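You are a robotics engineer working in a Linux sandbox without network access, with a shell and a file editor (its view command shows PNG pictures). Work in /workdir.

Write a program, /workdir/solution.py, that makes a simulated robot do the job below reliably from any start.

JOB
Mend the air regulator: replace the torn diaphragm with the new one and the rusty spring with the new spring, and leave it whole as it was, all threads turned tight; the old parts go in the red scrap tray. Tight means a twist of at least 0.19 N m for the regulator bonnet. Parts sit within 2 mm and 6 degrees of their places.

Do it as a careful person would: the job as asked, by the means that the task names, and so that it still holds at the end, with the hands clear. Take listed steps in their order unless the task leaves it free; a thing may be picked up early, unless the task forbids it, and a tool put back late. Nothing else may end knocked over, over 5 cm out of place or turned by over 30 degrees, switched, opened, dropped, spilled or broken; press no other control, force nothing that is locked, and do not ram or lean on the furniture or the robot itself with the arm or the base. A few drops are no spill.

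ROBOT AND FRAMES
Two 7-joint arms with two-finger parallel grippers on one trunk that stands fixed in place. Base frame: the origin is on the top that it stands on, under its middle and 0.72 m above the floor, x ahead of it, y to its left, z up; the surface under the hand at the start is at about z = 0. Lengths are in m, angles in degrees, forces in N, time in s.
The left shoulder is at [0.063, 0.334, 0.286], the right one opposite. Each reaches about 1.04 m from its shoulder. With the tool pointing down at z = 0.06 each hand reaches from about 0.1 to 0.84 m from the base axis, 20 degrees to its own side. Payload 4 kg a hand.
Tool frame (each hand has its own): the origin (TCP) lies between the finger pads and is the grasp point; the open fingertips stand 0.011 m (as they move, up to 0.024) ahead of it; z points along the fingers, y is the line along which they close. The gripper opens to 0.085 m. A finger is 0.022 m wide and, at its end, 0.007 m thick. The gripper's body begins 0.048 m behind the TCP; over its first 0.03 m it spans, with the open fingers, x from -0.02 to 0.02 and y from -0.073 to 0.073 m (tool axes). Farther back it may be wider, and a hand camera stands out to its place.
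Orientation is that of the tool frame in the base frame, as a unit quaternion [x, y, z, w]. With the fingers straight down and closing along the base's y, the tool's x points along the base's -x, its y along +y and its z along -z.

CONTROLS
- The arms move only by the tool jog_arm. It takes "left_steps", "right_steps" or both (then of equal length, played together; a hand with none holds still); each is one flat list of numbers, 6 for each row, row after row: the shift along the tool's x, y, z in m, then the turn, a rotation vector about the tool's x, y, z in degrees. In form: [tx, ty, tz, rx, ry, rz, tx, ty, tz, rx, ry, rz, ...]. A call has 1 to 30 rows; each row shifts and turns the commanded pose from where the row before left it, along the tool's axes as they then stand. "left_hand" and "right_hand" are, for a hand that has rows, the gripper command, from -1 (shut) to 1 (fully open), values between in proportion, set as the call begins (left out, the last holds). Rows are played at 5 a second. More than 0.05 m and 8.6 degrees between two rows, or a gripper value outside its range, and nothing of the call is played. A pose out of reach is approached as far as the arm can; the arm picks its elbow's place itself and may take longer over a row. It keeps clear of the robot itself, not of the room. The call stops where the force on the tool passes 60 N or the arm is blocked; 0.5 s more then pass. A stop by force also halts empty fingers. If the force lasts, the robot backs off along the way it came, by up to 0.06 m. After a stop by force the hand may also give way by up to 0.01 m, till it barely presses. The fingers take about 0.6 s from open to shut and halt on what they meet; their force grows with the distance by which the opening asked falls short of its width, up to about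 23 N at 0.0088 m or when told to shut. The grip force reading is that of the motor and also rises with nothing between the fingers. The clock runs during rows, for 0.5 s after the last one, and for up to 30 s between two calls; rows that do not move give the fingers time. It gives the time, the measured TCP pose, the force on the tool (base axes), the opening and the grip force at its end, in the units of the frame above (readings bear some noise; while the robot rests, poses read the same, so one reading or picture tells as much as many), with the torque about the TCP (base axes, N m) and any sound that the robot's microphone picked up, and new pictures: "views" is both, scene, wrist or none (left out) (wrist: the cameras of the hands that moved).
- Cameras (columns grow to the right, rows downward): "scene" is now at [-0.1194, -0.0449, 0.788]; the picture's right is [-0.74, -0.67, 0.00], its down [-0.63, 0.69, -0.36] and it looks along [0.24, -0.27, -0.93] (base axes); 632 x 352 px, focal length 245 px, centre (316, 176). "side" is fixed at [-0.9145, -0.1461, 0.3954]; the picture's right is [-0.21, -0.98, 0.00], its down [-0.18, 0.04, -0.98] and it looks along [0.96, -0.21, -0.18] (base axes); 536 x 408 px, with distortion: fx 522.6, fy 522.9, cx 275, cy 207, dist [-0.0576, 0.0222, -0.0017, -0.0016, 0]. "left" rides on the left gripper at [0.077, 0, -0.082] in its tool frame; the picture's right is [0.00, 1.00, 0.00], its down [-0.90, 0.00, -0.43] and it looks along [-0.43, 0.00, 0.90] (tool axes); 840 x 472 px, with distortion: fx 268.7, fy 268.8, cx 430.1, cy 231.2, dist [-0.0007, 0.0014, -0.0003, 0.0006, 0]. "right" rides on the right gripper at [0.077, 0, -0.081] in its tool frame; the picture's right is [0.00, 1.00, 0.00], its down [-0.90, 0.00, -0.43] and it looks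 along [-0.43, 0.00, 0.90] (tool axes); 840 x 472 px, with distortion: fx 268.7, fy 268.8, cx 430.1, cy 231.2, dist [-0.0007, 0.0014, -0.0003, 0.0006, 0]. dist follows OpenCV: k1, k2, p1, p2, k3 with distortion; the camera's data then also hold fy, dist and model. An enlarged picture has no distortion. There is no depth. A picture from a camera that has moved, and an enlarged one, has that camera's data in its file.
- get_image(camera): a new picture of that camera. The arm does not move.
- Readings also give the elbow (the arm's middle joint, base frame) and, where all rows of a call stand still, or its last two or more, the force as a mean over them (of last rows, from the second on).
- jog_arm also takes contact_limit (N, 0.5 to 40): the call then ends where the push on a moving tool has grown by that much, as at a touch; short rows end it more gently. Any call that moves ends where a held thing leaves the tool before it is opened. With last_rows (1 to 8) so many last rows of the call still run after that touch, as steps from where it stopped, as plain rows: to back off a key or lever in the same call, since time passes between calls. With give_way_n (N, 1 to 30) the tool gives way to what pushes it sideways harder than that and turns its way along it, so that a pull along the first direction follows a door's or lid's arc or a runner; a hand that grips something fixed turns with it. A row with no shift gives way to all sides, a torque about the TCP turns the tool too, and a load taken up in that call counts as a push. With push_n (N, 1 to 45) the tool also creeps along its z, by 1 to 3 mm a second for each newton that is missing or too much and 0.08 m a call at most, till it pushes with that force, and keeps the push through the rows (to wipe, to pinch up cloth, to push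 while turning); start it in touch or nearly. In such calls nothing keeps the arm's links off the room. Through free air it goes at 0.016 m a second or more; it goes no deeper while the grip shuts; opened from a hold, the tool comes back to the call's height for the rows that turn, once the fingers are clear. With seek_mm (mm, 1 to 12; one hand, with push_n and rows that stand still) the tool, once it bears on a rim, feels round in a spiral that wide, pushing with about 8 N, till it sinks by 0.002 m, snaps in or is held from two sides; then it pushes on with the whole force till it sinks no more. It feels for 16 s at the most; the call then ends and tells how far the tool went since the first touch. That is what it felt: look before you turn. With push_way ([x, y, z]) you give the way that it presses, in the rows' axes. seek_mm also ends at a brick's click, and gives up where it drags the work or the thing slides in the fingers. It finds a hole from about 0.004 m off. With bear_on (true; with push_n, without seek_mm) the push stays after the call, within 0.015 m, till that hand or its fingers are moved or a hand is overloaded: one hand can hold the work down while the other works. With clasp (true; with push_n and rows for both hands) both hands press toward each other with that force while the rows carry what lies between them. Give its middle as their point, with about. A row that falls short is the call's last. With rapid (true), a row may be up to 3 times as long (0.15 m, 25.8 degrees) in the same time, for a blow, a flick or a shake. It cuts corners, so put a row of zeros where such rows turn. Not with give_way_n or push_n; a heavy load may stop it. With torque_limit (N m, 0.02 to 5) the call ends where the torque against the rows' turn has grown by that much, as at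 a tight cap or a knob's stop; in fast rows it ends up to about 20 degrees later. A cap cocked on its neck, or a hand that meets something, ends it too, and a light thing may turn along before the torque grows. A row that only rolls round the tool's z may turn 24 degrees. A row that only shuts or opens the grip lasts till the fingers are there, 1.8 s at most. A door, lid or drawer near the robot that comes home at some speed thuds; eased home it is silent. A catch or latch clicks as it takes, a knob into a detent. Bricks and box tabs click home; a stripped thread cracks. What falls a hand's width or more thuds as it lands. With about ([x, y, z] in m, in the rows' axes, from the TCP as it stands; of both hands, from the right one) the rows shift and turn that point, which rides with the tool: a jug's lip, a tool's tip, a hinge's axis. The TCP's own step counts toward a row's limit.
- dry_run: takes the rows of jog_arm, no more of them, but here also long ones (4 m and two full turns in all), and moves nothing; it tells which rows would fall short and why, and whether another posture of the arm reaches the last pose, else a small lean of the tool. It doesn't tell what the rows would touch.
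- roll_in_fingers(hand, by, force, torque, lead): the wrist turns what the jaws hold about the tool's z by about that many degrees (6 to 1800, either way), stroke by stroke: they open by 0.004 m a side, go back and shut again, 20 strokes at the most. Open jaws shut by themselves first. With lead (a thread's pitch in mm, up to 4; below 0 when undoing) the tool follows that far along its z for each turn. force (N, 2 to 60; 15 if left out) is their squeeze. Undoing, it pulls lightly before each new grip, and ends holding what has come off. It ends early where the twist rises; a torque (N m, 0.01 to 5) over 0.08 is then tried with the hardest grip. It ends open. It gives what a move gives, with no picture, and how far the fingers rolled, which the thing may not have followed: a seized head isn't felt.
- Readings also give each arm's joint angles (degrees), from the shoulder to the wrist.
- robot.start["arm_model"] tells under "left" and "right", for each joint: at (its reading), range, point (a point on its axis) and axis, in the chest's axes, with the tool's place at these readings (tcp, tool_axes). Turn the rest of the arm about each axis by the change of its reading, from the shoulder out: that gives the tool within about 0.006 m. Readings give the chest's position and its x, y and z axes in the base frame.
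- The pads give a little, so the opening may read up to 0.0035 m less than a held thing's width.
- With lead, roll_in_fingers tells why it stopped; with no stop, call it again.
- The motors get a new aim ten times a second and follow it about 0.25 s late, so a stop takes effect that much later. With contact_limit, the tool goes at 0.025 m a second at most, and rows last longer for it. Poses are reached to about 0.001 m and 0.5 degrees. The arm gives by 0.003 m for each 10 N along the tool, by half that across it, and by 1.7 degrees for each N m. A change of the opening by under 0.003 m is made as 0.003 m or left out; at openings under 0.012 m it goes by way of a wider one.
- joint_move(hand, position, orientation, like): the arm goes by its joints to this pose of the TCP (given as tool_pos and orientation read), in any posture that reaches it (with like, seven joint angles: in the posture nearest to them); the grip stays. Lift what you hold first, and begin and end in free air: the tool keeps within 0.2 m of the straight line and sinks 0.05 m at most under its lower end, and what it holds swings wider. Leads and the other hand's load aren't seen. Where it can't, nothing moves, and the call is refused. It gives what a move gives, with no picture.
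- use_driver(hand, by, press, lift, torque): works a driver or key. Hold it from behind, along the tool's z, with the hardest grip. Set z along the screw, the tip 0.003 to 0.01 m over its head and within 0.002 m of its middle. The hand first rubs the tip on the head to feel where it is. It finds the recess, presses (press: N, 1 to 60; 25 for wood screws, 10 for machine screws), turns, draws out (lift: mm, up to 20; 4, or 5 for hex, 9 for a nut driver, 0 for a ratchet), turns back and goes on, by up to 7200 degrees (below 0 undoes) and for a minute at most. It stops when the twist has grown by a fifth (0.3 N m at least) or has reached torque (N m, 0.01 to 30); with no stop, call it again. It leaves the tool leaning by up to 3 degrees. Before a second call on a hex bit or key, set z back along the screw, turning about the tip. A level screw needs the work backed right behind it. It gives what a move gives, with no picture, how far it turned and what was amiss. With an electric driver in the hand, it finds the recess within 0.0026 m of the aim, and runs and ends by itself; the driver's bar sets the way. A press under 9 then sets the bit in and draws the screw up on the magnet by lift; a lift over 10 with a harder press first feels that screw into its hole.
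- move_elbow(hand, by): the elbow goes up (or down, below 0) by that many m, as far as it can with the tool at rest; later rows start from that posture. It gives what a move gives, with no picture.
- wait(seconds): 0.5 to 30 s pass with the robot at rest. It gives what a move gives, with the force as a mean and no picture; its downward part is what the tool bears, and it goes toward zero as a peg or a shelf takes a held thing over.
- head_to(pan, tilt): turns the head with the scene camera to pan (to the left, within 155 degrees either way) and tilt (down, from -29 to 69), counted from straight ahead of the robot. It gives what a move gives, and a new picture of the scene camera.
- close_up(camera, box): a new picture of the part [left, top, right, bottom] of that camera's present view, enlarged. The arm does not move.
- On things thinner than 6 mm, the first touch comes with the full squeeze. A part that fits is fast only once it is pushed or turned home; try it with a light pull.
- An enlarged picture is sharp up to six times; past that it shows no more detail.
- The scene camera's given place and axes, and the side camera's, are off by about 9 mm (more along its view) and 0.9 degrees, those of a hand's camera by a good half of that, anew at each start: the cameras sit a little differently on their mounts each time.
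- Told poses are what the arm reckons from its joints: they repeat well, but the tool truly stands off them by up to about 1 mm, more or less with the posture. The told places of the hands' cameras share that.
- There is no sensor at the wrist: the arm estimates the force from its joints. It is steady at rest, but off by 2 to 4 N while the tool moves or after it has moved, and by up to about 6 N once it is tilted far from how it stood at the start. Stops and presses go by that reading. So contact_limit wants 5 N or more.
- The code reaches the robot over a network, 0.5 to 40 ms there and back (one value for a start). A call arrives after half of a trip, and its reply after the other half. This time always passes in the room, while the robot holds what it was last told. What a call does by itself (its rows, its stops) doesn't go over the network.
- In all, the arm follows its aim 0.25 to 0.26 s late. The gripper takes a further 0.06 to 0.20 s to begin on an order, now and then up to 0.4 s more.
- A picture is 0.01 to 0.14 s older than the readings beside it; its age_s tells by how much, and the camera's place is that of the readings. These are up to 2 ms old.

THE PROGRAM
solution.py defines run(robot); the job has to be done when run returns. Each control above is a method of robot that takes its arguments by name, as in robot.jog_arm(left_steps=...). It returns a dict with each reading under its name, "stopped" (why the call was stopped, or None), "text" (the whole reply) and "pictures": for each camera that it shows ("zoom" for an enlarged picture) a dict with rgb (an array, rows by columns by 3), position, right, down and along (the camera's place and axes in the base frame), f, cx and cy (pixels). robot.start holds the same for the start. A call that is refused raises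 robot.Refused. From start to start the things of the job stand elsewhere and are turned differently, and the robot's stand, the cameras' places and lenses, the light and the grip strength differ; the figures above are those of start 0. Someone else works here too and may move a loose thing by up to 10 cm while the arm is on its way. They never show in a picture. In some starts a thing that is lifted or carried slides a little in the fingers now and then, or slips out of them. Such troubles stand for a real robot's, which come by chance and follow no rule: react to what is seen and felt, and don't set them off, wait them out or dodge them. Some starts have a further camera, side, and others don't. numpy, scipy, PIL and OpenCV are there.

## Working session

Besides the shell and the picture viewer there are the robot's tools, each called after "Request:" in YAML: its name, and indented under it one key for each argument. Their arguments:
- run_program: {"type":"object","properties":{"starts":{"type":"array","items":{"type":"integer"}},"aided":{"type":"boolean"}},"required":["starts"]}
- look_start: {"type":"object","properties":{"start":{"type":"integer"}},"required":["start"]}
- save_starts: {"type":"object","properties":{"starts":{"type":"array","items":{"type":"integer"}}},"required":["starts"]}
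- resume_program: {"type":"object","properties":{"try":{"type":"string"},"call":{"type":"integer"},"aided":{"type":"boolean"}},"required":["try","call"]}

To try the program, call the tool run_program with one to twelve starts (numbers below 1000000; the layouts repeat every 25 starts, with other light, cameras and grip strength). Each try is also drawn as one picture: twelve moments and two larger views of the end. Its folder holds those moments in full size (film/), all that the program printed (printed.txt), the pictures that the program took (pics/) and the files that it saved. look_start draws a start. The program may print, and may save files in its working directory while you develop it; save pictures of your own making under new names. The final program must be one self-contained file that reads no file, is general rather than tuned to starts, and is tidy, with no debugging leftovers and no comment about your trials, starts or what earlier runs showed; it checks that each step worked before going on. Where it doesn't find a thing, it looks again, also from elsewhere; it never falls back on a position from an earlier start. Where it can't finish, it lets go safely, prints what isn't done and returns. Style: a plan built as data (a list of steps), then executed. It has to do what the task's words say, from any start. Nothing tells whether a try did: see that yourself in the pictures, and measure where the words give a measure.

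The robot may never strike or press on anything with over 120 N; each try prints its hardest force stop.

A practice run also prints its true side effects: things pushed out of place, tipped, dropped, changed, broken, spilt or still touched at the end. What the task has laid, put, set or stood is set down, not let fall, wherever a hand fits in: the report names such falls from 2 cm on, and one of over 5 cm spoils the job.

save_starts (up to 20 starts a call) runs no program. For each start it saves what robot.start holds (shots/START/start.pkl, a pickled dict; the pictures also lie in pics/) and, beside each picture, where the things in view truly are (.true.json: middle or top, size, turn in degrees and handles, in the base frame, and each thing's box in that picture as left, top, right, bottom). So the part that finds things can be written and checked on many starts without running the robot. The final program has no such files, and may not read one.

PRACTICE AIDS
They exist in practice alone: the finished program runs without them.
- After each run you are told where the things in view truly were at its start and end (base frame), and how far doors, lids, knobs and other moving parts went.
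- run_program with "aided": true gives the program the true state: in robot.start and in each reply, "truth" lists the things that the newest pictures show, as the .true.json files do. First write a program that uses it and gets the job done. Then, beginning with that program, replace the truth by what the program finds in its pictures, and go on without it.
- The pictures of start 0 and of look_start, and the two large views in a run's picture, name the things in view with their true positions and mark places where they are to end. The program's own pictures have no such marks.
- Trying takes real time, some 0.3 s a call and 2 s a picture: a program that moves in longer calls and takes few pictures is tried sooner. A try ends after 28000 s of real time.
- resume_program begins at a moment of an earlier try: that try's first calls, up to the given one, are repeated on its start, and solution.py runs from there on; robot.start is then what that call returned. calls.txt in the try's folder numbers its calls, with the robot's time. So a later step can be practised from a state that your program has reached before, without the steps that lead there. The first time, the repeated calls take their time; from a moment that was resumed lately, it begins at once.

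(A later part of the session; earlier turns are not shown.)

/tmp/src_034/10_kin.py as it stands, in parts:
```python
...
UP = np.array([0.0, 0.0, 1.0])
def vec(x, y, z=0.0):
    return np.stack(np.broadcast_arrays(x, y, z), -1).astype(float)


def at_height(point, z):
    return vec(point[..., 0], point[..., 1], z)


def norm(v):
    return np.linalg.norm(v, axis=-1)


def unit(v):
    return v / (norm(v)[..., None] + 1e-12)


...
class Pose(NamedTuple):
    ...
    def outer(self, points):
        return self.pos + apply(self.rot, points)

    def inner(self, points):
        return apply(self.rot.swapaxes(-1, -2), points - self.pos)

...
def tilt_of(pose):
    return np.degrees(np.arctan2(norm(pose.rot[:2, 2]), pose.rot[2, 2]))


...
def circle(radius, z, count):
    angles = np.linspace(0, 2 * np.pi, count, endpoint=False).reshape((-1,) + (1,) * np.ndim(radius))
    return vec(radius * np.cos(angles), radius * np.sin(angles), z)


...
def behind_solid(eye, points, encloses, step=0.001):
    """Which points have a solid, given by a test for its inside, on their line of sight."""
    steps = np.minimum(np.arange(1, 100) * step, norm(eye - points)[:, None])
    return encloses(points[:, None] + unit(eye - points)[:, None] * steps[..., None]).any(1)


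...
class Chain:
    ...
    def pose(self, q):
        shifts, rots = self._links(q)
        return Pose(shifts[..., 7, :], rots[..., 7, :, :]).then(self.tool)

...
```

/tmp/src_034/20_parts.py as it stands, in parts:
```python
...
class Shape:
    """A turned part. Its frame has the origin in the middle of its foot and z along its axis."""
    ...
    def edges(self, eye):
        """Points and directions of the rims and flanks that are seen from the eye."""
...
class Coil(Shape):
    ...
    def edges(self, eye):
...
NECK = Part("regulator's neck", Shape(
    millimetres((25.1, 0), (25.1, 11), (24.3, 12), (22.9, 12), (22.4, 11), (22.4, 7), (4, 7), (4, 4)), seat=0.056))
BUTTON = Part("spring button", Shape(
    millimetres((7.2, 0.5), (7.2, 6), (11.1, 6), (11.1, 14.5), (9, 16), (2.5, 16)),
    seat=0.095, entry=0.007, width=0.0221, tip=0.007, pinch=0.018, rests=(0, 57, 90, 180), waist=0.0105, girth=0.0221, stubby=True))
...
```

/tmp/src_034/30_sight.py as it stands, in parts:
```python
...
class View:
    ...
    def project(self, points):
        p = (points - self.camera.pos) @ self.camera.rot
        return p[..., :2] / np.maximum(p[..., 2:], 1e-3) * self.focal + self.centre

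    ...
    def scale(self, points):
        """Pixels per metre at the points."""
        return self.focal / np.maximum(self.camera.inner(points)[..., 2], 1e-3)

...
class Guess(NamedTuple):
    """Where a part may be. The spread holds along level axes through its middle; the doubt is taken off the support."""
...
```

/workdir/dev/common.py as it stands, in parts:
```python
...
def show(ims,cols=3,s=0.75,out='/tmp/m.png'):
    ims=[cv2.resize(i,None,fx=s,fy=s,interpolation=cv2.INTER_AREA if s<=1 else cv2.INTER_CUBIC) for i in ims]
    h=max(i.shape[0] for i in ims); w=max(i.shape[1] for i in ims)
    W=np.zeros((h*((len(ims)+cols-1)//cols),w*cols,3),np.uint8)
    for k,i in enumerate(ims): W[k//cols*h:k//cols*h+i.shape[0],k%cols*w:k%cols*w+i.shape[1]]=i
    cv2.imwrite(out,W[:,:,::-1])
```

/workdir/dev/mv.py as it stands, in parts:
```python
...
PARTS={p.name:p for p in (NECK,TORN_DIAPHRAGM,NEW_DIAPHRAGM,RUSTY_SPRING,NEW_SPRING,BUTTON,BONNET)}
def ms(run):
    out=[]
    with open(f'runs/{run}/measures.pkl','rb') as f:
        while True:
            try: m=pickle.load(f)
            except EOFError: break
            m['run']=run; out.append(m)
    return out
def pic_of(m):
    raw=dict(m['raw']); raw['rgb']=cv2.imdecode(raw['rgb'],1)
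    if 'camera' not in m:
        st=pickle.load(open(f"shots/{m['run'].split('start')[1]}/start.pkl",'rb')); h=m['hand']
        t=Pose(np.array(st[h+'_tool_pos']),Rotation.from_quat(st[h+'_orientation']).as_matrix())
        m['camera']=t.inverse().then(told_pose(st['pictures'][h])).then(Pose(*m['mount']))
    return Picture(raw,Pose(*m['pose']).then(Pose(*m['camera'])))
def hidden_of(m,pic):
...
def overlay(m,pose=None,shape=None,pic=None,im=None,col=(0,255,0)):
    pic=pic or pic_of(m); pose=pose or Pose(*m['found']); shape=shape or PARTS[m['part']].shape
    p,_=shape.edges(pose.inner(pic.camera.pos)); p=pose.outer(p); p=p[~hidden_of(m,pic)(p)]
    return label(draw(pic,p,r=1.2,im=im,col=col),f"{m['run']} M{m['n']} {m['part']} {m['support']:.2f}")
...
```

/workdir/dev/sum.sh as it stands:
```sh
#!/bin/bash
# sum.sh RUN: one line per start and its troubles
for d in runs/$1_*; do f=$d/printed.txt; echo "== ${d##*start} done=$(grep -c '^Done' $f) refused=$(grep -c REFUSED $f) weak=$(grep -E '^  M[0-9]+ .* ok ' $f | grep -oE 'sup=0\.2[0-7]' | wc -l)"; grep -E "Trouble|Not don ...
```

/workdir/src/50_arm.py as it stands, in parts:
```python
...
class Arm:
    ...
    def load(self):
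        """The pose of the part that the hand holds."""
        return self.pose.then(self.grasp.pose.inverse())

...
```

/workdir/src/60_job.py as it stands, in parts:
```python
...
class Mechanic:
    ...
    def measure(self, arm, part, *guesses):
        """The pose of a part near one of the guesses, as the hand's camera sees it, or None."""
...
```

```bash
cd /workdir && dev/sum.sh 035; grep -hE '^  M[0-9]+ .* ok ' runs/035_*/printed.txt | grep -E 'sup=0\.2[0-7]' | sed 's/truth=.*//; s/moved=\[[^]]*\] //' | cut -c1-150 | head -30
```

```text
== 43 done=18 refused=0 weak=2
Trouble unscrew the bonnet: the left arm has no free way.
Trouble take the hands away: the left arm has no free way.
== 44 done=18 refused=0 weak=1
== 46 done=18 refused=0 weak=4
Trouble lay the spring button aside: the spring button is not where it was.
Trouble fit the new spring: the new spring is not where it was.
== 47 done=18 refused=0 weak=2
== 48 done=18 refused=0 weak=1
== 49 done=18 refused=0 weak=1
Trouble unscrew the bonnet: the regulator bonnet slipped in the fingers.
== 50 done=18 refused=0 weak=0
Trouble unscrew the bonnet: the regulator bonnet slipped in the fingers.
Trouble unscrew the bonnet: the regulator bonnet slipped in the fingers.
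== 53 done=18 refused=0 weak=1
== 55 done=18 refused=0 weak=1
== 60 done=18 refused=0 weak=2
Trouble put the spring button back: the spring button slipped in the fingers.
Trouble put the bonnet back: the regulator bonnet slipped in the fingers.
== 67 done=18 refused=0 weak=1
Trouble fit the new diaphragm: the new diaphragm sits askew.
== 71 done=18 refused=0 weak=1
Trouble put the bonnet back: the regulator bonnet slipped in the fingers.
  M3 new spring sup=0.24 ok  pos=[ 0.1203  0.0199 -0.0001] tilt=0.0 err=[ 0.3 -0.1 -0.1] 
  M25 regulator's neck sup=0.26 ok  pos=[ 0.082  -0.1858  0.0556] tilt=0.0 err=[ 2.  -0.8 -0.4] 
  M3 new spring sup=0.27 ok  pos=[ 0.1748 -0.0569  0.    ] tilt=0.0 err=[2.8 0.1 0. ] 
  M3 new spring sup=0.24 ok  pos=[ 0.1613 -0.1445 -0.0002] tilt=0.0 err=[ 0.3 -0.5 -0.2] 
  M9 spring button sup=0.27 ok  pos=[ 0.0304 -0.1354  0.0991] tilt=3.5 err=[ 0.9 -0.5  4.1] 
  M14 spring button sup=0.27 ok  pos=[ 0.0301 -0.135   0.0961] tilt=1.9 err=[0.2 0.3 1.1] 
  M36 new spring sup=0.27 ok {0: 0.27, 90: 0.07} pos=[ 0.1694 -0.0633 -0.    ] tilt=0.0 err=[-0.6 -0.3 -0. ] 
  M2 new spring sup=0.26 ok  pos=[ 0.03   -0.1097 -0.0001] tilt=0.0 err=[-1.   0.3 -0.1] 
  M7 spring button sup=0.25 ok  pos=[ 0.1294 -0.0345  0.0951] tilt=0.0 err=[-0.6  0.5  0.1] 
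  M2 new spring sup=0.27 ok  pos=[ 0.2348 -0.1578 -0.    ] tilt=0.0 err=[ 0.8  0.2 -0. ] 
  M4 new spring sup=0.26 ok  pos=[ 0.1914 -0.113  -0.    ] tilt=0.0 err=[-0.6 -0.  -0. ] 
  M2 new spring sup=0.25 ok  pos=[ 0.2077  0.082  -0.    ] tilt=0.0 err=[ 0.7 -1.  -0. ] 
  M3 new spring sup=0.24 ok  pos=[ 0.2015 -0.3027 -0.0001] tilt=0.0 err=[-1.5  1.3 -0.1] 
  M3 new spring sup=0.23 ok  pos=[ 0.2697 -0.3356 -0.    ] tilt=0.0 err=[-1.3  1.4 -0. ] 
  M35 spring button sup=0.23 ok {0: 0.14, 57: 0.23, 90: 0.18, 180: 0.15} pos=[ 0.2448 -0.0723  0.006 ] tilt=57.0 err=[-2.1  1.1  0.4] 
  M3 new spring sup=0.27 ok  pos=[ 0.003  -0.257  -0.0001] tilt=0.0 err=[-0.   2.  -0.1] 
  M3 new spring sup=0.26 ok  pos=[ 0.16   -0.1441 -0.0002] tilt=0.0 err=[-1.  -0.1 -0.2] 
```

```bash
cd /workdir && F='s/truth=.*//; s/F=\[[^]]*\] T=\[[^]]*\] //; s/moved=\[[^]]*\] //; s/jog_a //; s/  */ /g'; grep -B5 -A8 "Trouble" runs/035_start43/printed.txt | grep -v AFTER | sed "$F" | cut -c1-190; echo ======; grep -E "^  M([6-9]|1[0-6]) |Trouble|GLANCE" runs/035_start46/printed.txt | sed "$F" | cut -c1-170 | sed -n 5,30p; echo =====; grep -B16 -A3 "Trouble" runs/035_start67/printed.txt | grep -v AFTER | sed "$F" | cut -c1-170; python dev/mv.py 035_start46:8,9,10,14 035_start47:7 035_start43:25 > /dev/null 2>&1
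```

```text
 #25 61.4 joint l n1 {} p=[0.1867 0.2728 0.3919] yaw=-57.9 tilt=-14.5 w=0.0504 g=0.1 q=[-4.4, -32.1, 0.8, 113.1, -12.6, 92.5, 61.7]
 #26 65.4 joint r n1 {} p=[ 0.1257 -0.598 0.1384] yaw=136.2 tilt=-5.6 w=0.05 g=0.0 q=[-70.4, 14.6, 3.7, 127.0, 2.7, 43.2, -151.8]
Done: choose where the idle arm waits.
 CHOOSE regulator bonnet left mark=0.88 lean=20 rest=0 cpu=0.9
 #27 67.2 l n1 {'left_hand': 0.042} p=[0.1867 0.2727 0.3921] yaw=-57.9 tilt=-14.4 w=0.0444 g=0.1
Trouble while trying to unscrew the bonnet: the left arm has no free way.
 CHOOSE regulator bonnet left mark=0.62 lean=20 rest=0 cpu=0.9
 #31 79.6 l n1 {'left_hand': 0.042} p=[0.1867 0.2727 0.3921] yaw=-57.9 tilt=-14.4 w=0.0444 g=0.1
 #32 90.2 joint l n1 {} p=[0.1867 0.2727 0.3921] yaw=-57.9 tilt=-14.4 w=0.0444 g=0.0 q=[-4.4, -32.1, 0.7, 113.1, -12.6, 92.5, 61.7]
 #33 92.0 joint l n1 {} p=[0.0344 0.1716 0.3792] yaw=-34.0 tilt=1.7 w=0.0444 g=0.1 q=[-8.1, -29.0, 0.9, 129.2, -31.9, 111.6, 40.1]
--
 #363 697.0 l n1 {'left_hand': 0.042} p=[ 0.0826 -0.1806 0.1163] yaw=67.3 tilt=30.1 w=0.044 g=0.0
 #364 697.9 l n2 {} p=[ 0.0822 -0.1802 0.1168] yaw=80.5 tilt=30.1 w=0.044 g=0.1
 #365 700.0 l n8 {} p=[ 0.0809 -0.1796 0.1883] yaw=80.3 tilt=30.1 w=0.044 g=0.1
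 M46 regulator bonnet sup=0.47 ok pos=[ 0.0805 -0.1846 0.0566] tilt=0.4 err=[ 0.4 0.1 -0.4] 
Done: screw the bonnet tight.
Trouble while trying to take the hands away: the left arm has no free way.
 #371 718.8 joint l n1 {} p=[ 0.2281 -0.0952 0.182 ] yaw=69.6 tilt=13.4 w=0.044 g=0.0 q=[61.1, 22.1, -0.6, 105.7, -14.2, 44.2, -121.8]
======
 GLANCE right from [ 0.0396 -0.0659 0.3855]
 M6 regulator bonnet HELD sup=0.47 ok {0: 0.47, 1: 0.42} pos=[ 0.1696 -0.2155 0.072 ] tilt=0.1 err=[ 0.6 -0.6 0. ] 
 M7 regulator bonnet sup=0.46 ok pos=[ 0.1697 -0.2155 0.0003] tilt=0.0 err=[-0.3 -0.5 0.3] 
 M8 spring button sup=0.12 NO pos=[ 0.0275 -0.1415 0.0954] tilt=0.0 err=[-2.5 -6.5 0.4] 
Trouble while trying to lay the spring button aside: the spring button is not where it was.
 GLANCE left from [ 0.0723 -0.1495 0.4019]
 M9 spring button sup=0.27 ok pos=[ 0.0304 -0.1354 0.0991] tilt=3.5 err=[ 0.9 -0.5 4.1] 
 M10 spring button sup=0.02 NO {0: 0.0, 57: 0.02, 90: 0.01, 180: 0.0} pos=[ 0.2453 -0.1279 0.0061] tilt=57.0 err=[212.6 13.3 -92.6] 
 M11 spring button sup=0.12 NO {0: 0.01, 57: 0.12, 90: 0.1, 180: 0.01} pos=[ 0.2161 -0.4582 0.006 ] tilt=57.0 err=[ 192.8 -323.4 -92.6] 
 M12 spring button sup=0.18 NO {0: 0.0, 57: 0.18, 90: 0.0, 180: 0.0} pos=[0.1503 0.2332 0.0101] tilt=57.0 err=[126.6 370.6 -88.5] 
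 M13 spring button sup=0.01 NO {0: 0.0, 57: 0.01, 90: 0.0, 180: 0.0} pos=[0.0681 0.2698 0.006 ] tilt=57.0 err=[ 37.6 411.4 -92.6] 
 GLANCE right from [ 0.0313 -0.1031 0.3264]
 M14 spring button sup=0.27 ok pos=[ 0.0301 -0.135 0.0961] tilt=1.9 err=[0.2 0.3 1.1] 
 M15 spring button sup=0.14 NO {0: 0.02, 57: 0.06, 90: 0.14, 180: 0.04} pos=[ 0.0289 -0.0338 0.0111] tilt=90.0 err=[ -1.8 93.2 -91.9] 
 GLANCE right from [ 0.1743 -0.0385 0.428 ]
 M16 spring button sup=0.28 ok pos=[ 0.0307 -0.1349 0.0947] tilt=0.5 err=[ 0.7 0. -0.3] 
 GLANCE left from [0.152 0.0597 0.1197]
 GLANCE right from [0.1621 0.1268 0.1185]
Trouble while trying to fit the new spring: the new spring is not where it was.
 GLANCE left from [ 0.1954 -0.1191 0.4066]
=====
 #182 326.3 r n6 {'contact_limit': 7} p=[ 0.1661 -0.2045 0.0452] yaw=49.8 tilt=30.1 w=0.0139 g=30.3
 #183 328.4 r n8 {} p=[ 0.1664 -0.2039 0.0837] yaw=49.8 tilt=30.1 w=0.0139 g=30.7
 M21 new diaphragm HELD sup=0.65 ok {0: 0.65, 1: 0.6} pos=[ 0.1624 -0.2087 0.0504] tilt=0.3 err=[-0.6 0.4 0.4] 
 #186 331.9 joint r n1 {} p=[ 0.0274 -0.1332 0.1458] yaw=49.9 tilt=29.9 w=0.0139 g=30.3 q=[76.3, 21.2, -2.1, 126.0, -14.8, 60.4, -18.0]
 M22 new diaphragm HELD sup=0.64 ok {0: 0.64, 1: 0.59} pos=[ 0.024 -0.1379 0.1125] tilt=0.2 err=[-0.1 0.1 0.5] 
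 M23 regulator's neck sup=0.46 ok pos=[ 0.0241 -0.1384 0.0564] tilt=0.0 err=[-0.9 -0.4 0.4] 
 #190 334.4 r n1 {} p=[ 0.0279 -0.1338 0.1418] yaw=49.7 tilt=29.9 w=0.0139 g=30.3
 #191 336.3 r n7 {'contact_limit': 10} p=[ 0.0276 -0.1341 0.1083] yaw=49.7 tilt=29.9 w=0.0139 g=30.8
 #192 337.0 r n1 {} p=[ 0.0278 -0.1341 0.1053] yaw=49.7 tilt=29.9 w=0.0139 g=30.2
 #193 339.8 r n14 {'contact_limit': 5} p=[ 0.0288 -0.1331 0.0988] yaw=49.7 tilt=29.9 w=0.0139 g=30.8 STOP stopped in row 11 (right hand): the force on the tool changed by
 left 0.0023
 left 0.0023
 #194 340.7 r n1 {'right_hand': -0.438} p=[ 0.0278 -0.1342 0.0986] yaw=49.7 tilt=29.9 w=0.0238 g=0.1
 #195 342.2 r n5 {} p=[ 0.0279 -0.1337 0.1487] yaw=49.8 tilt=29.8 w=0.0238 g=0.0
 M24 new diaphragm sup=0.60 ok pos=[ 0.0239 -0.1382 0.0654] tilt=5.3 err=[-0.4 0.2 0.4] 
 M25 regulator's neck sup=0.42 ok pos=[ 0.0241 -0.1381 0.0561] tilt=0.0 err=[-0.9 -0.1 0.1] 
Trouble while trying to fit the new diaphragm: the new diaphragm sits askew.
```

View /tmp/m.png

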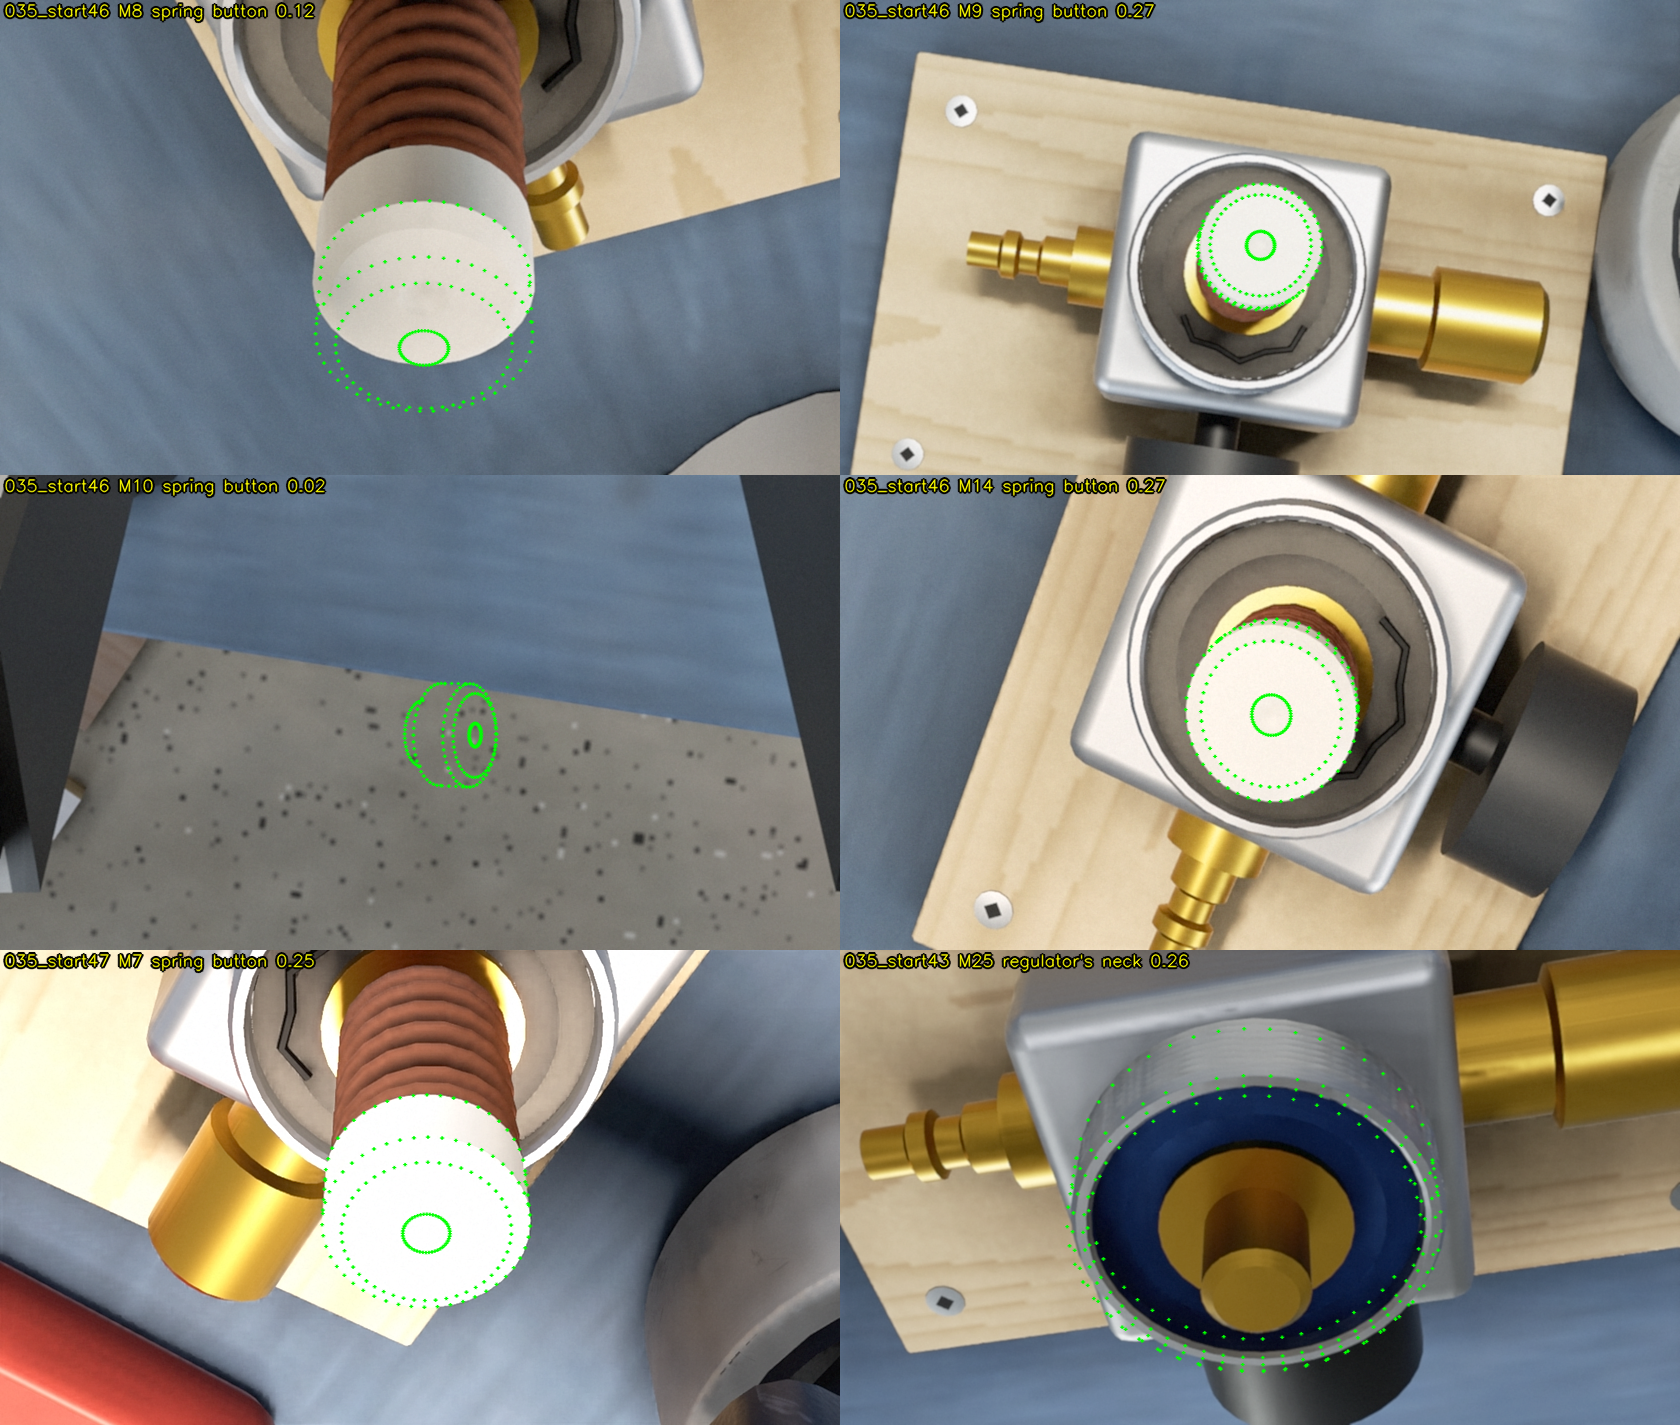

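```bash
cd /workdir && cat dev/mv.py; cat dev/t_state.py; ls dev; du -sh runs; df -h . | tail -1; ls runs | awk -F_ '{print $1}' | uniq -c | tail -12
```

```text
exec(open('/workdir/dev/common.py').read())
PARTS={p.name:p for p in (NECK,TORN_DIAPHRAGM,NEW_DIAPHRAGM,RUSTY_SPRING,NEW_SPRING,BUTTON,BONNET)}
def ms(run):
    out=[]
    with open(f'runs/{run}/measures.pkl','rb') as f:
        while True:
            try: m=pickle.load(f)
            except EOFError: break
            m['run']=run; out.append(m)
    return out
def pic_of(m):
    raw=dict(m['raw']); raw['rgb']=cv2.imdecode(raw['rgb'],1)
    if 'camera' not in m:
        st=pickle.load(open(f"shots/{m['run'].split('start')[1]}/start.pkl",'rb')); h=m['hand']
        t=Pose(np.array(st[h+'_tool_pos']),Rotation.from_quat(st[h+'_orientation']).as_matrix())
        m['camera']=t.inverse().then(told_pose(st['pictures'][h])).then(Pose(*m['mount']))
    return Picture(raw,Pose(*m['pose']).then(Pose(*m['camera'])))
def hidden_of(m,pic):
    pose=Pose(*m['pose']); eye=pic.camera.pos
    def hidden(points):
        h=behind_solid(pose.inner(eye),pose.inner(points),lambda p: finger_distance(p,m['width'])<0)
        if m['held'] not in (None,m['part']):
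            held=pose.then(Pose(*m['grasp']).inverse()); h|=behind_solid(held.inner(eye),held.inner(points),PARTS[m['held']].shape.encloses)
        for name,pl in m.get('places',{}).items():
            if name in PARTS and name!=m['part']: pl=Pose(*pl); h|=behind_solid(pl.inner(eye),pl.inner(points),PARTS[name].shape.encloses)
        return h
    return hidden
def overlay(m,pose=None,shape=None,pic=None,im=None,col=(0,255,0)):
    pic=pic or pic_of(m); pose=pose or Pose(*m['found']); shape=shape or PARTS[m['part']].shape
    p,_=shape.edges(pose.inner(pic.camera.pos)); p=pose.outer(p); p=p[~hidden_of(m,pic)(p)]
    return label(draw(pic,p,r=1.2,im=im,col=col),f"{m['run']} M{m['n']} {m['part']} {m['support']:.2f}")
if __name__=='__main__':
    ims=[]
    for a in sys.argv[1:]:
        run,ns=a.split(':'); M=ms(run)
        ims+=[overlay(M[int(n)]) for n in ns.split(',')]
    show(ims,2,1.0)
# rebuilds the planner's state at a logged measure
exec(open('/workdir/dev/t_side.py').read().split("\nif __na"+"me__")[0])
def state(run,n):
    M=ms(run)[n]; m=mech_of(run,gs(run)[-1]); m.places.clear(); m.places.update({THINGS[k]:Pose(*v) for k,v in M['places'].items()})
    arm=m.arms[M['hand']=='right']; txt=open(f'runs/{run}/printed.txt').read().split(f'  M{n} ')[0]
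    q=np.array([eval(re.findall(r'joint %s .* q=(\[[^]]*\])'%arm.hand[0],txt)[-1])]); pose=Pose(*M['pose'])
    for _ in range(6): q,e=arm.chain.step(q,Pose(pose.pos[None],pose.rot[None]))
    arm.q=q[0]; arm.pose=arm.aim=pose; arm.width=M['width']
    if M['held']: arm.held=PARTS[M['held']]; arm.grasp=Grasp(Pose(*M['grasp']),M['width']); m.places.pop(arm.held,None)
    return m,arm,PARTS[M['part']]
def explain(m,arm,a,b):
    q=np.linspace(a,b,int(abs(b-a).max())+2); sp=m.room.spare(arm,q,arm.in_tool()); tool=arm.chain.pose(q).pos
    print(f"   spare {sp.min():.3f} ball {np.unravel_index(sp.argmin(),sp.shape)} of {sp.shape} stray {norm(tool-np.linspace(tool[0],tool[-1],len(q))).max():.3f} sink {tool[:,2].min()-tool[[0,-1],2].min():.3f}")
brief.sh
common.py
dropper.py
dropper1.py
e1.py
e10.py
e11.py
e12.py
e2.py
e3.py
e4.py
e5.py
e6.py
e7.py
e8.py
e9.py
fake.py
grid.py
gv.py
kin.py
lib0.py
lib1.py
logger.py
mont.py
mv.py
story.sh
sum.sh
t_coil.py
t_diag.py
t_fing.py
t_fing2.py
t_fing3.py
t_held.py
t_hough.py
t_mc0.py
t_mc1.py
t_mc2.py
t_meas.py
t_meas2.py
t_model.py
t_parts.py
t_plan.py
t_prof.py
t_ref.py
t_rel.py
t_rest.py
t_side.py
t_state.py
t_survey.py
truth.py
views.py
vis0.py
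x_ref.py
x_seek.py
x_tight.py
5.1G	runs
/dev/vda        252G  6.9G   75G   9% /
      1 024
      1 025
      1 026
      1 027
     12 028
      1 029
      1 030
     10 031
      6 032
      8 033
      8 034
     12 035
```

```bash
cd /workdir && cat dev/common.py | head -30; python - <<'E'
import glob,re,numpy as np,collections
S=collections.defaultdict(list)
for f in glob.glob('runs/03[1-5]_*/printed.txt')+glob.glob('runs/028_*/printed.txt'):
    for l in open(f):
        m=re.match(r"  M(\d+) (.*?) sup=(\S+) (ok|NO) (\{.*?\})? ?pos=\[(.*?)\] tilt=(\S+).*err=\[(.*?)\]",l)
        if not m: continue
        e=np.array(m[8].split(),float); z=float(m[6].split()[2])
        far='?' 
        key=m[2]+(' tilted' if float(m[7])>20 else '')+(' up' if z>.05 and 'HELD' not in m[2] else '')
        S[key].append((float(m[3]),np.linalg.norm(e[:2]),abs(e[2])))
for k in sorted(S):
    a=np.array(S[k]); g=a[(a[:,1]<4)&(a[:,2]<4)]; b=a[(a[:,1]>15)]
    if len(g): print(f"{k:32s} n={len(g):3d} sup pct0/5/50",np.percentile(g[:,0],[0,5,50]).round(2),'xy95/max',np.percentile(g[:,1],[95,100]).round(1),'| false n',len(b),np.sort(b[:,0])[::-1][:4])
a=np.array(S["regulator's neck up"]); 
for lo,hi in ((0,.3),(.3,.35),(.35,.4),(.4,.45),(.45,1)):
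    g=a[(a[:,0]>=lo)&(a[:,0]<hi)]; print(lo,len(g),np.percentile(g[:,1],[50,90,100]).round(1) if len(g) else '')
E
```

```text
import re,glob,json,sys,pickle,time,os
os.chdir('/workdir')
for f in sorted(glob.glob('src/*.py')): exec(compile(open(f).read(),f,'exec'))
sys.path.insert(0,'dev'); from grid import load; from truth import truth_of
np.set_printoptions(precision=4, suppress=True, linewidth=200)
NOMOUNT=Pose(np.zeros(3))
def survey_data(s): return pickle.load(open(f'data/survey{s}.pkl','rb'))
def view(pic,g=0.8): return (255*(pic.rgb/255)**g).astype(np.uint8)
def draw(pic,pts,col=(0,255,0),im=None,r=1):
    im=view(pic) if im is None else im
    for u,v in np.clip(pic.project(np.reshape(pts,(-1,3))),-1e4,1e4): cv2.circle(im,(int(u*16),int(v*16)),int(r*16),col,-1,cv2.LINE_AA,4)
    return im
def label(im,t,at=(4,16)):
    cv2.putText(im,str(t),at,0,0.55,(0,0,0),3,cv2.LINE_AA); cv2.putText(im,str(t),at,0,0.55,(255,255,0),1,cv2.LINE_AA); return im
def show(ims,cols=3,s=0.75,out='/tmp/m.png'):
    ims=[cv2.resize(i,None,fx=s,fy=s,interpolation=cv2.INTER_AREA if s<=1 else cv2.INTER_CUBIC) for i in ims]
    h=max(i.shape[0] for i in ims); w=max(i.shape[1] for i in ims)
    W=np.zeros((h*((len(ims)+cols-1)//cols),w*cols,3),np.uint8)
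    for k,i in enumerate(ims): W[k//cols*h:k//cols*h+i.shape[0],k%cols*w:k%cols*w+i.shape[1]]=i
    cv2.imwrite(out,W[:,:,::-1])
new diaphragm                    n=118 sup pct0/5/50 [0.2  0.47 0.54] xy95/max [2.1 3.1] | false n 75 [0.2  0.2  0.19 0.19]
new diaphragm HELD               n=121 sup pct0/5/50 [0.51 0.53 0.58] xy95/max [1.1 2. ] | false n 0 []
new diaphragm up                 n=155 sup pct0/5/50 [0.4  0.49 0.54] xy95/max [1.1 1.7] | false n 0 []
new spring                       n=127 sup pct0/5/50 [0.17 0.22 0.31] xy95/max [2.3 3.4] | false n 37 [0.17 0.16 0.16 0.15]
new spring HELD                  n=209 sup pct0/5/50 [0.24 0.3  0.34] xy95/max [2.7 3.5] | false n 0 []
new spring HELD tilted           n=  9 sup pct0/5/50 [0.26 0.27 0.32] xy95/max [1.2 1.3] | false n 0 []
new spring tilted                n= 21 sup pct0/5/50 [0.14 0.19 0.31] xy95/max [2.4 2.7] | false n 15 [0.15 0.12 0.1  0.09]
new spring up                    n=101 sup pct0/5/50 [0.32 0.33 0.38] xy95/max [2.9 3.4] | false n 7 [0.32 0.32 0.31 0.2 ]
regulator bonnet                 n=102 sup pct0/5/50 [0.37 0.46 0.5 ] xy95/max [1.2 1.6] | false n 0 []
regulator bonnet HELD            n=178 sup pct0/5/50 [0.39 0.41 0.47] xy95/max [1.4 2.1] | false n 0 []
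regulator bonnet HELD tilted     n=  5 sup pct0/5/50 [0.49 0.49 0.53] xy95/max [1. 1.] | false n 0 []
regulator bonnet tilted          n=  7 sup pct0/5/50 [0.34 0.36 0.46] xy95/max [1.8 1.9] | false n 20 [0.26 0.21 0.2  0.18]
regulator bonnet up              n=238 sup pct0/5/50 [0.41 0.47 0.51] xy95/max [1.6 2.9] | false n 0 []
regulator's neck up              n=283 sup pct0/5/50 [0.25 0.44 0.52] xy95/max [1.5 2.6] | false n 0 []
rusty spring                     n= 50 sup pct0/5/50 [0.33 0.35 0.4 ] xy95/max [2.  2.4] | false n 0 []
rusty spring HELD                n= 91 sup pct0/5/50 [0.38 0.41 0.45] xy95/max [1.6 2. ] | false n 0 []
rusty spring HELD tilted         n=  3 sup pct0/5/50 [0.36 0.36 0.39] xy95/max [1.6 1.6] | false n 0 []
rusty spring tilted              n=  5 sup pct0/5/50 [0.31 0.32 0.37] xy95/max [2.2 2.4] | false n 0 []
rusty spring up                  n= 52 sup pct0/5/50 [0.39 0.41 0.47] xy95/max [1.6 1.7] | false n 0 []
spring button                    n=109 sup pct0/5/50 [0.19 0.34 0.45] xy95/max [1.7 2.9] | false n 27 [0.2  0.19 0.18 0.17]
spring button HELD               n=205 sup pct0/5/50 [0.18 0.33 0.46] xy95/max [1.7 2.8] | false n 0 []
spring button HELD tilted        n= 62 sup pct0/5/50 [0.16 0.21 0.48] xy95/max [2.7 3.9] | false n 0 []
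spring button tilted             n= 79 sup pct0/5/50 [0.23 0.27 0.47] xy95/max [2.4 3.5] | false n 52 [0.32 0.32 0.26 0.25]
spring button up                 n= 99 sup pct0/5/50 [0.25 0.31 0.39] xy95/max [1.3 2.5] | false n 0 []
torn diaphragm                   n= 56 sup pct0/5/50 [0.5  0.51 0.55] xy95/max [1.3 1.6] | false n 0 []
torn diaphragm HELD              n= 94 sup pct0/5/50 [0.46 0.51 0.57] xy95/max [1.3 1.6] | false n 0 []
torn diaphragm HELD tilted       n=  2 sup pct0/5/50 [0.39 0.4  0.46] xy95/max [3.2 3.3] | false n 0 []
torn diaphragm tilted            n=  2 sup pct0/5/50 [0.44 0.44 0.44] xy95/max [1.6 1.6] | false n 0 []
torn diaphragm up                n= 51 sup pct0/5/50 [0.44 0.46 0.51] xy95/max [1.4 1.6] | false n 0 []
0 2 [2.3 2.4 2.4]
0.3 2 [1.7 1.8 1.8]
0.35 1 [2.6 2.6 2.6]
0.4 10 [0.9 1.2 2.5]
0.45 268 [0.5 1.1 2.3]
```

```bash
cd /workdir && cat > dev/t_btn.py <<'E'
exec(open('/workdir/dev/mv.py').read().split("if __name__")[0])
import itertools
def collect(part,pat='03[1-5]_*'):
    out=[]
    for d in sorted(glob.glob('runs/'+pat)):
        for m in ms(d[5:]):
            if m['part']==part: out.append(m)
    return out
if __name__=='__main__':
    M=collect('spring button'); print(len(M))
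    for m in M:
        t=m['truth'].get('spring button'); m['t_c']=t and np.array(t.get('centre') or t['top']); m['t_tilt']=t and t.get('tilt'); m['truth']=None
    pickle.dump(M,open('/tmp/btn.pkl','wb'))
    ims=[]; seen=set()
    for m in M:
        f=Pose(*m['found'])
        if m['run'] not in seen and m['support']>.24 and not m['held'] and tilt_of(f)<10 and f.pos[2]>.05:
            seen.add(m['run']); pic=pic_of(m); c=pic.project(f.outer(UP*.012)); r=int(.016*pic.scale(f.pos))
            ims.append(cv2.resize(cv2.getRectSubPix(pic.rgb.astype(np.uint8),(2*r,2*r),tuple(c)),(200,200)))
    show(ims[:24],8,1.0)
E
python dev/t_btn.py
```

```text
546
```

View /tmp/m.png

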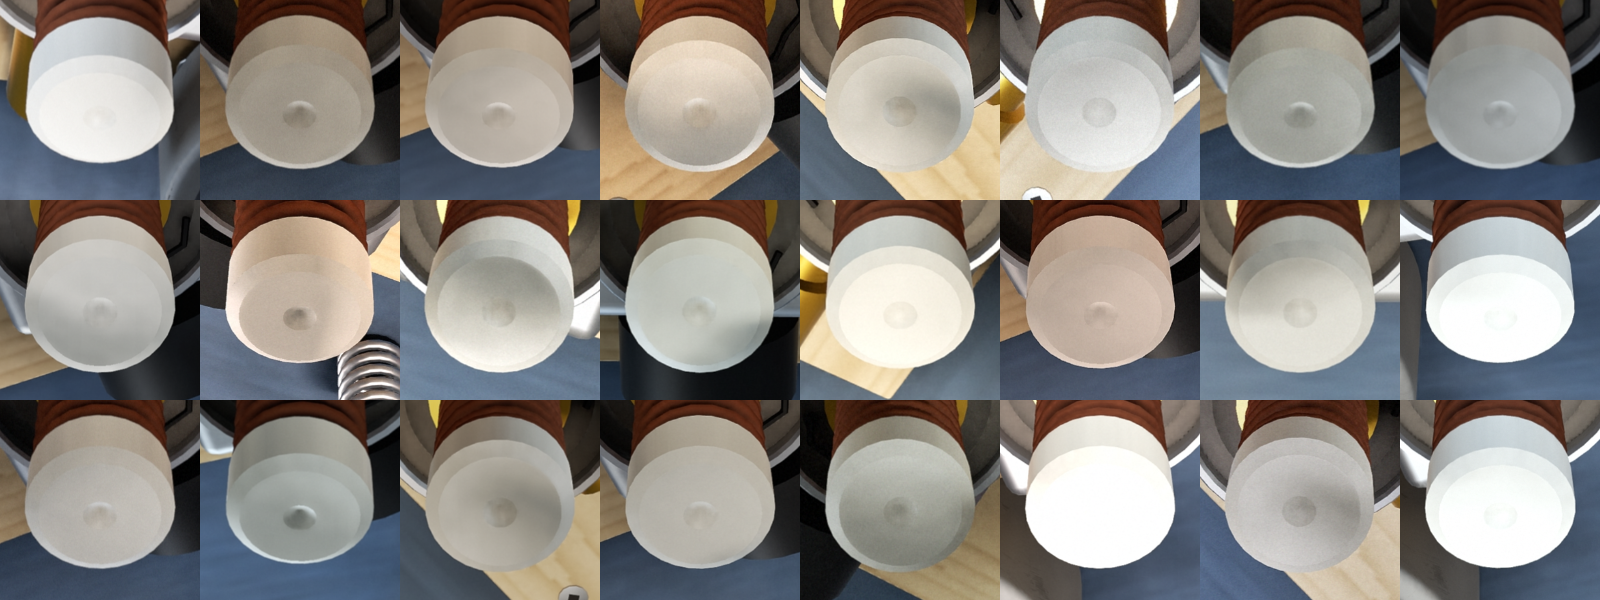

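```bash
cd /workdir && cat > /tmp/t1.py <<'E'
exec(open('/workdir/dev/mv.py').read().split("if __name__")[0])
m=ms('035_start46')[8]; pic=pic_of(m); g=Guess(Pose(*m['guesses'][0][0]),*m['guesses'][0][1:]); print(g.pose.pos,g.spread,m['truth']['spring button'], m['hand'], {k:v[0] for k,v in m['places'].items()})
sh=BUTTON.shape; hid=hidden_of(m,pic)
p,t=sh.edges(g.pose.inner(pic.camera.pos)); print(len(p),hid(g.pose.outer(p)).sum(), pic.scale(g.pose.pos))
print(measure(pic,sh,g,hid))
show([overlay(m,g.pose)],1,1.0)
E
python /tmp/t1.py; grep -B12 "^  M8 " runs/035_start46/printed.txt | cut -c1-200
```

```text
[ 0.0299 -0.1351  0.095 ] [0.002  0.002  0.0005 0.     0.     0.    ] {'name': 'spring button', 'centre': [0.03, -0.135, 0.103], 'size': [0.022, 0.022, 0.016], 'yaw': 90.0, 'tilt': 0, 'foot_top_z': [0.095, 0.111], 't': 215.8} right {'red scrap tray': array([0.088, 0.175, 0.   ]), 'regulator': array([ 0.0366, -0.1356,  0.    ]), 'leaflet': array([-0.1821, -0.0365,  0.    ]), "regulator's neck": array([ 0.0299, -0.1351,  0.056 ]), 'torn diaphragm': array([ 0.0299, -0.1351,  0.063 ]), 'rusty spring': array([ 0.0299, -0.1351,  0.067 ]), 'spring button': array([ 0.0299, -0.1351,  0.095 ]), 'new diaphragm': array([ 0.1301, -0.0652, -0.    ]), 'new spring': array([ 0.1613, -0.1445, -0.0002]), 'regulator bonnet': array([ 0.1697, -0.2155,  0.0003])}
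191 14 9445.298053290253
(Pose(pos=array([ 0.0275, -0.1415,  0.0954]), rot=array([[ 1., -0., -0.],
       [-0.,  1., -0.],
       [ 0.,  0.,  1.]])), np.float64(0.12174444877627358))
  #98 195.0 jog_a l n1 {} p=[ 0.1693 -0.2151  0.0598] yaw=160.3 tilt=0.6 F=[0.0, -0.9, 1.0] T=[0.03, 0.15, 0.33] w=0.035 g=25.7
  #99 196.9 jog_a l n7 {'contact_limit': 5} p=[ 0.1695 -0.2155  0.0567] yaw=160.3 tilt=0.6 F=[-0.3, -0.2, 2.2] T=[-0.1, 0.03, 0.27] w=0.035 g=25.8 STOP stopped in row 7 (left hand): the force on the t
  left 0.0000
  #100 197.8 jog_a l n1 {'left_hand': 0.059} p=[ 0.1695 -0.2154  0.0566] yaw=160.3 tilt=0.6 F=[-0.3, -0.2, 1.8] T=[-0.11, 0.01, 0.26] w=0.0452 g=0.1
  #101 200.0 jog_a l n8 {} p=[ 0.1691 -0.2151  0.1289] yaw=160.3 tilt=0.6 F=[-1.1, -0.4, -1.0] T=[0.03, -0.02, 0.27] w=0.0452 g=0.0
  M7 regulator bonnet sup=0.46 ok  pos=[ 0.1697 -0.2155  0.0003] tilt=0.0 moved=[-0.2 -0.3  0.3] err=[-0.3 -0.5  0.3] truth=[0.17, -0.215, 0.037] z[0.0, 0.074] yaw-137.0 tilt0 @201 cpu=0.3
Done: lay the bonnet aside.
  CHOOSE spring button right mark=0.81 lean=20 rest=0 cpu=0.9
  #104 203.3 jog_a r n1 {'right_hand': -0.245} p=[ 0.2701 -0.4996  0.4052] yaw=-136.8 tilt=-24.5 F=[0.2, -1.3, -2.1] T=[0.28, 0.0, -0.02] w=0.0319 g=0.1
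  #105 208.0 joint l n1 {} p=[0.3359 0.0948 0.4267] yaw=-82.2 tilt=-1.5 F=[-0.2, -0.3, -0.3] T=[-0.11, -0.14, 0.07] w=0.0452 g=0.0 q=[42.0, 5.8, 3.0, 78.4, -1.3, 94.6, 43.0]
  #106 211.5 joint r n1 {} p=[ 0.2191 -0.0546  0.2543] yaw=-40.4 tilt=22.9 F=[-2.5, -2.9, 0.8] T=[0.42, -0.25, -0.32] w=0.0323 g=0.1 q=[37.0, 7.0, -1.0, 114.4, -24.6, 65.6, -66.8]
  #107 214.8 joint r n1 {} p=[ 0.0318 -0.1298  0.1775] yaw=70.3 tilt=20.1 F=[-0.1, -0.7, -0.5] T=[0.15, -0.03, -0.14] w=0.0319 g=0.0 q=[86.0, 11.8, -2.5, 125.1, -6.5, 62.4, -14.3]
  M8 spring button sup=0.12 NO  pos=[ 0.0275 -0.1415  0.0954] tilt=0.0 moved=[-2.4 -6.4  0.4] err=[-2.5 -6.5  0.4] truth=[0.03, -0.135, 0.103] z[0.095, 0.111] yaw90.0 tilt0 @216 cpu=0.3
```

View /tmp/m.png

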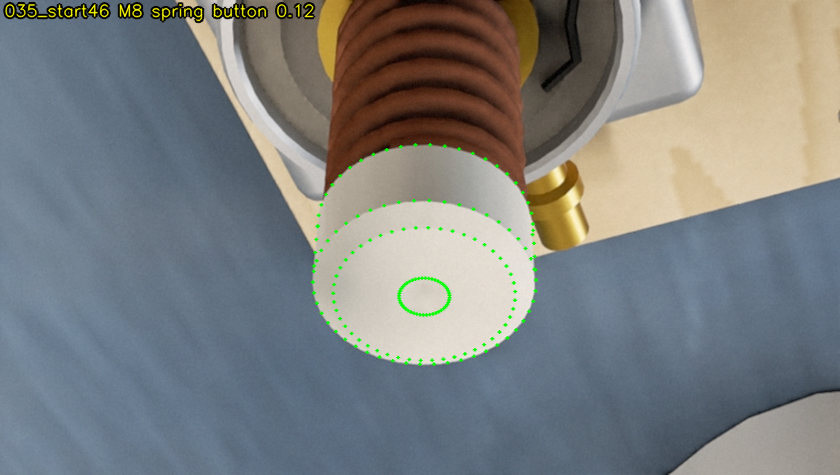

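```bash
cd /workdir && cat > dev/t_var.py <<'E'
# re-measures logged close-ups with variants of Shape.edges
exec(open('/workdir/dev/mv.py').read().split("if __name__")[0])
from multiprocessing import Pool
import collections
HH=dict(diap=.018,spri=.034,butt=.016,bonn=.074)
def make(count):
    def edges(self, eye):
        points = [circle(radius, z, count(radius)) for radius, z in self.profile]
        tangents = [unit(np.cross(UP, rim)) for rim in points]
        for (radius, low), (above, high) in zip(self.profile, self.profile[1:]):
            if radius == above < norm(eye[:2]):
                flanks = np.arctan2(eye[1], eye[0]) + np.arccos(radius / norm(eye[:2])) * np.array([[-1], [1]])
                points.append(vec(radius * np.cos(flanks), radius * np.sin(flanks), np.arange(min(low, high) + 0.001, max(low, high), 0.002)).reshape(-1, 3))
                tangents.append(UP + 0 * points[-1])
        points, tangents = np.vstack(points), np.vstack(tangents)
        seen = ~behind_solid(eye, points, self.encloses)
        return points[seen], tangents[seen]
    return edges
VAR=dict(order=make(lambda r:48), prop=make(lambda r:int(min(48,r*4400))))
def one(run):
    out=[]
    for m in ms(run):
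        if 'spring' in m['part'].split()[-1] or 'guesses' not in m: continue
        if m['part']!='spring button' and hash((run,m['n']))%4 and len(m['guesses'])<3 and m['support']>.4: continue
        part=PARTS[m['part']]; pic=pic_of(m); m['places']={k:v for k,v in m['places'].items() if norm(v[0]-m['guesses'][0][0][0])<.1}; hid=hidden_of(m,pic)
        t=m['truth'].get(m['part'])
        def err(p):
            if part is NECK: return (p.pos-m['axis'])*1000
            if not t: return np.full(3,99.)
            c=np.array(t.get('centre') or t['top']); H=HH[m['part'].split()[-1][:4]]
            return (p.outer(UP*H/2)-(at_height(c,np.mean(t['foot_top_z'])) if 'centre' not in t else c))*1000
        f=Pose(*m['found']); r=dict(run=run,n=m['n'],part=m['part'],held=m['held']==m['part'],k=len(m['guesses']),ttilt=t and t.get('tilt'),old=(m['support'],err(f),tilt_of(f)))
        for name,e in VAR.items():
            Shape.edges=e; p,s=max((measure(pic,part.shape,Guess(Pose(*g[0]),*g[1:]),hid) for g in m['guesses']),key=lambda f:f[1]); r[name]=(s,err(p),tilt_of(p))
        out.append(r)
    return out
if __name__=='__main__':
    with Pool(2) as P: R=sum(P.map(one,[d[5:] for d in sorted(glob.glob('runs/03[1345]_*'))],1),[])
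    pickle.dump(R,open('/tmp/var.pkl','wb'))
E
cat > /tmp/rep.py <<'E'
import pickle,numpy as np,collections
R=pickle.load(open('/tmp/var.pkl','rb')); V=[k for k in R[0] if isinstance(R[0][k],tuple)]
G=collections.defaultdict(list)
for r in R: G[r['part'].replace('new ','').replace('torn ','')+(' HELD' if r['held'] else '')+(' multi' if r['k']>2 else '')].append(r)
for k in sorted(G):
    print(k,len(G[k]))
    for v in V:
        a=np.array([(r[v][0],np.linalg.norm(r[v][1]),np.linalg.norm(r[v][1][:2]),abs(r[v][2]-r['ttilt']) if r['ttilt'] is not None else 0) for r in G[k]])
        g=a[(a[:,1]<4.5)&(a[:,3]<15)]; b=a[(a[:,1]>=4.5)|(a[:,3]>=15)]
        print(f"   {v:6s} good {len(g):3d}",np.percentile(g[:,0],[0,5,50]).round(2) if len(g) else '','xy',np.percentile(g[:,2],[50,95]).round(2) if len(g) else '','| bad',len(b),np.sort(b[:,0])[::-1][:7].round(2))
E
time PYTHONHASHSEED=0 OMP_NUM_THREADS=1 OPENBLAS_NUM_THREADS=1 python dev/t_var.py && python /tmp/rep.py
```

```text
Still running in the background as job /tmp/bash_jobs.1000/e1ba08dc0bb6 (pid 9383).
```

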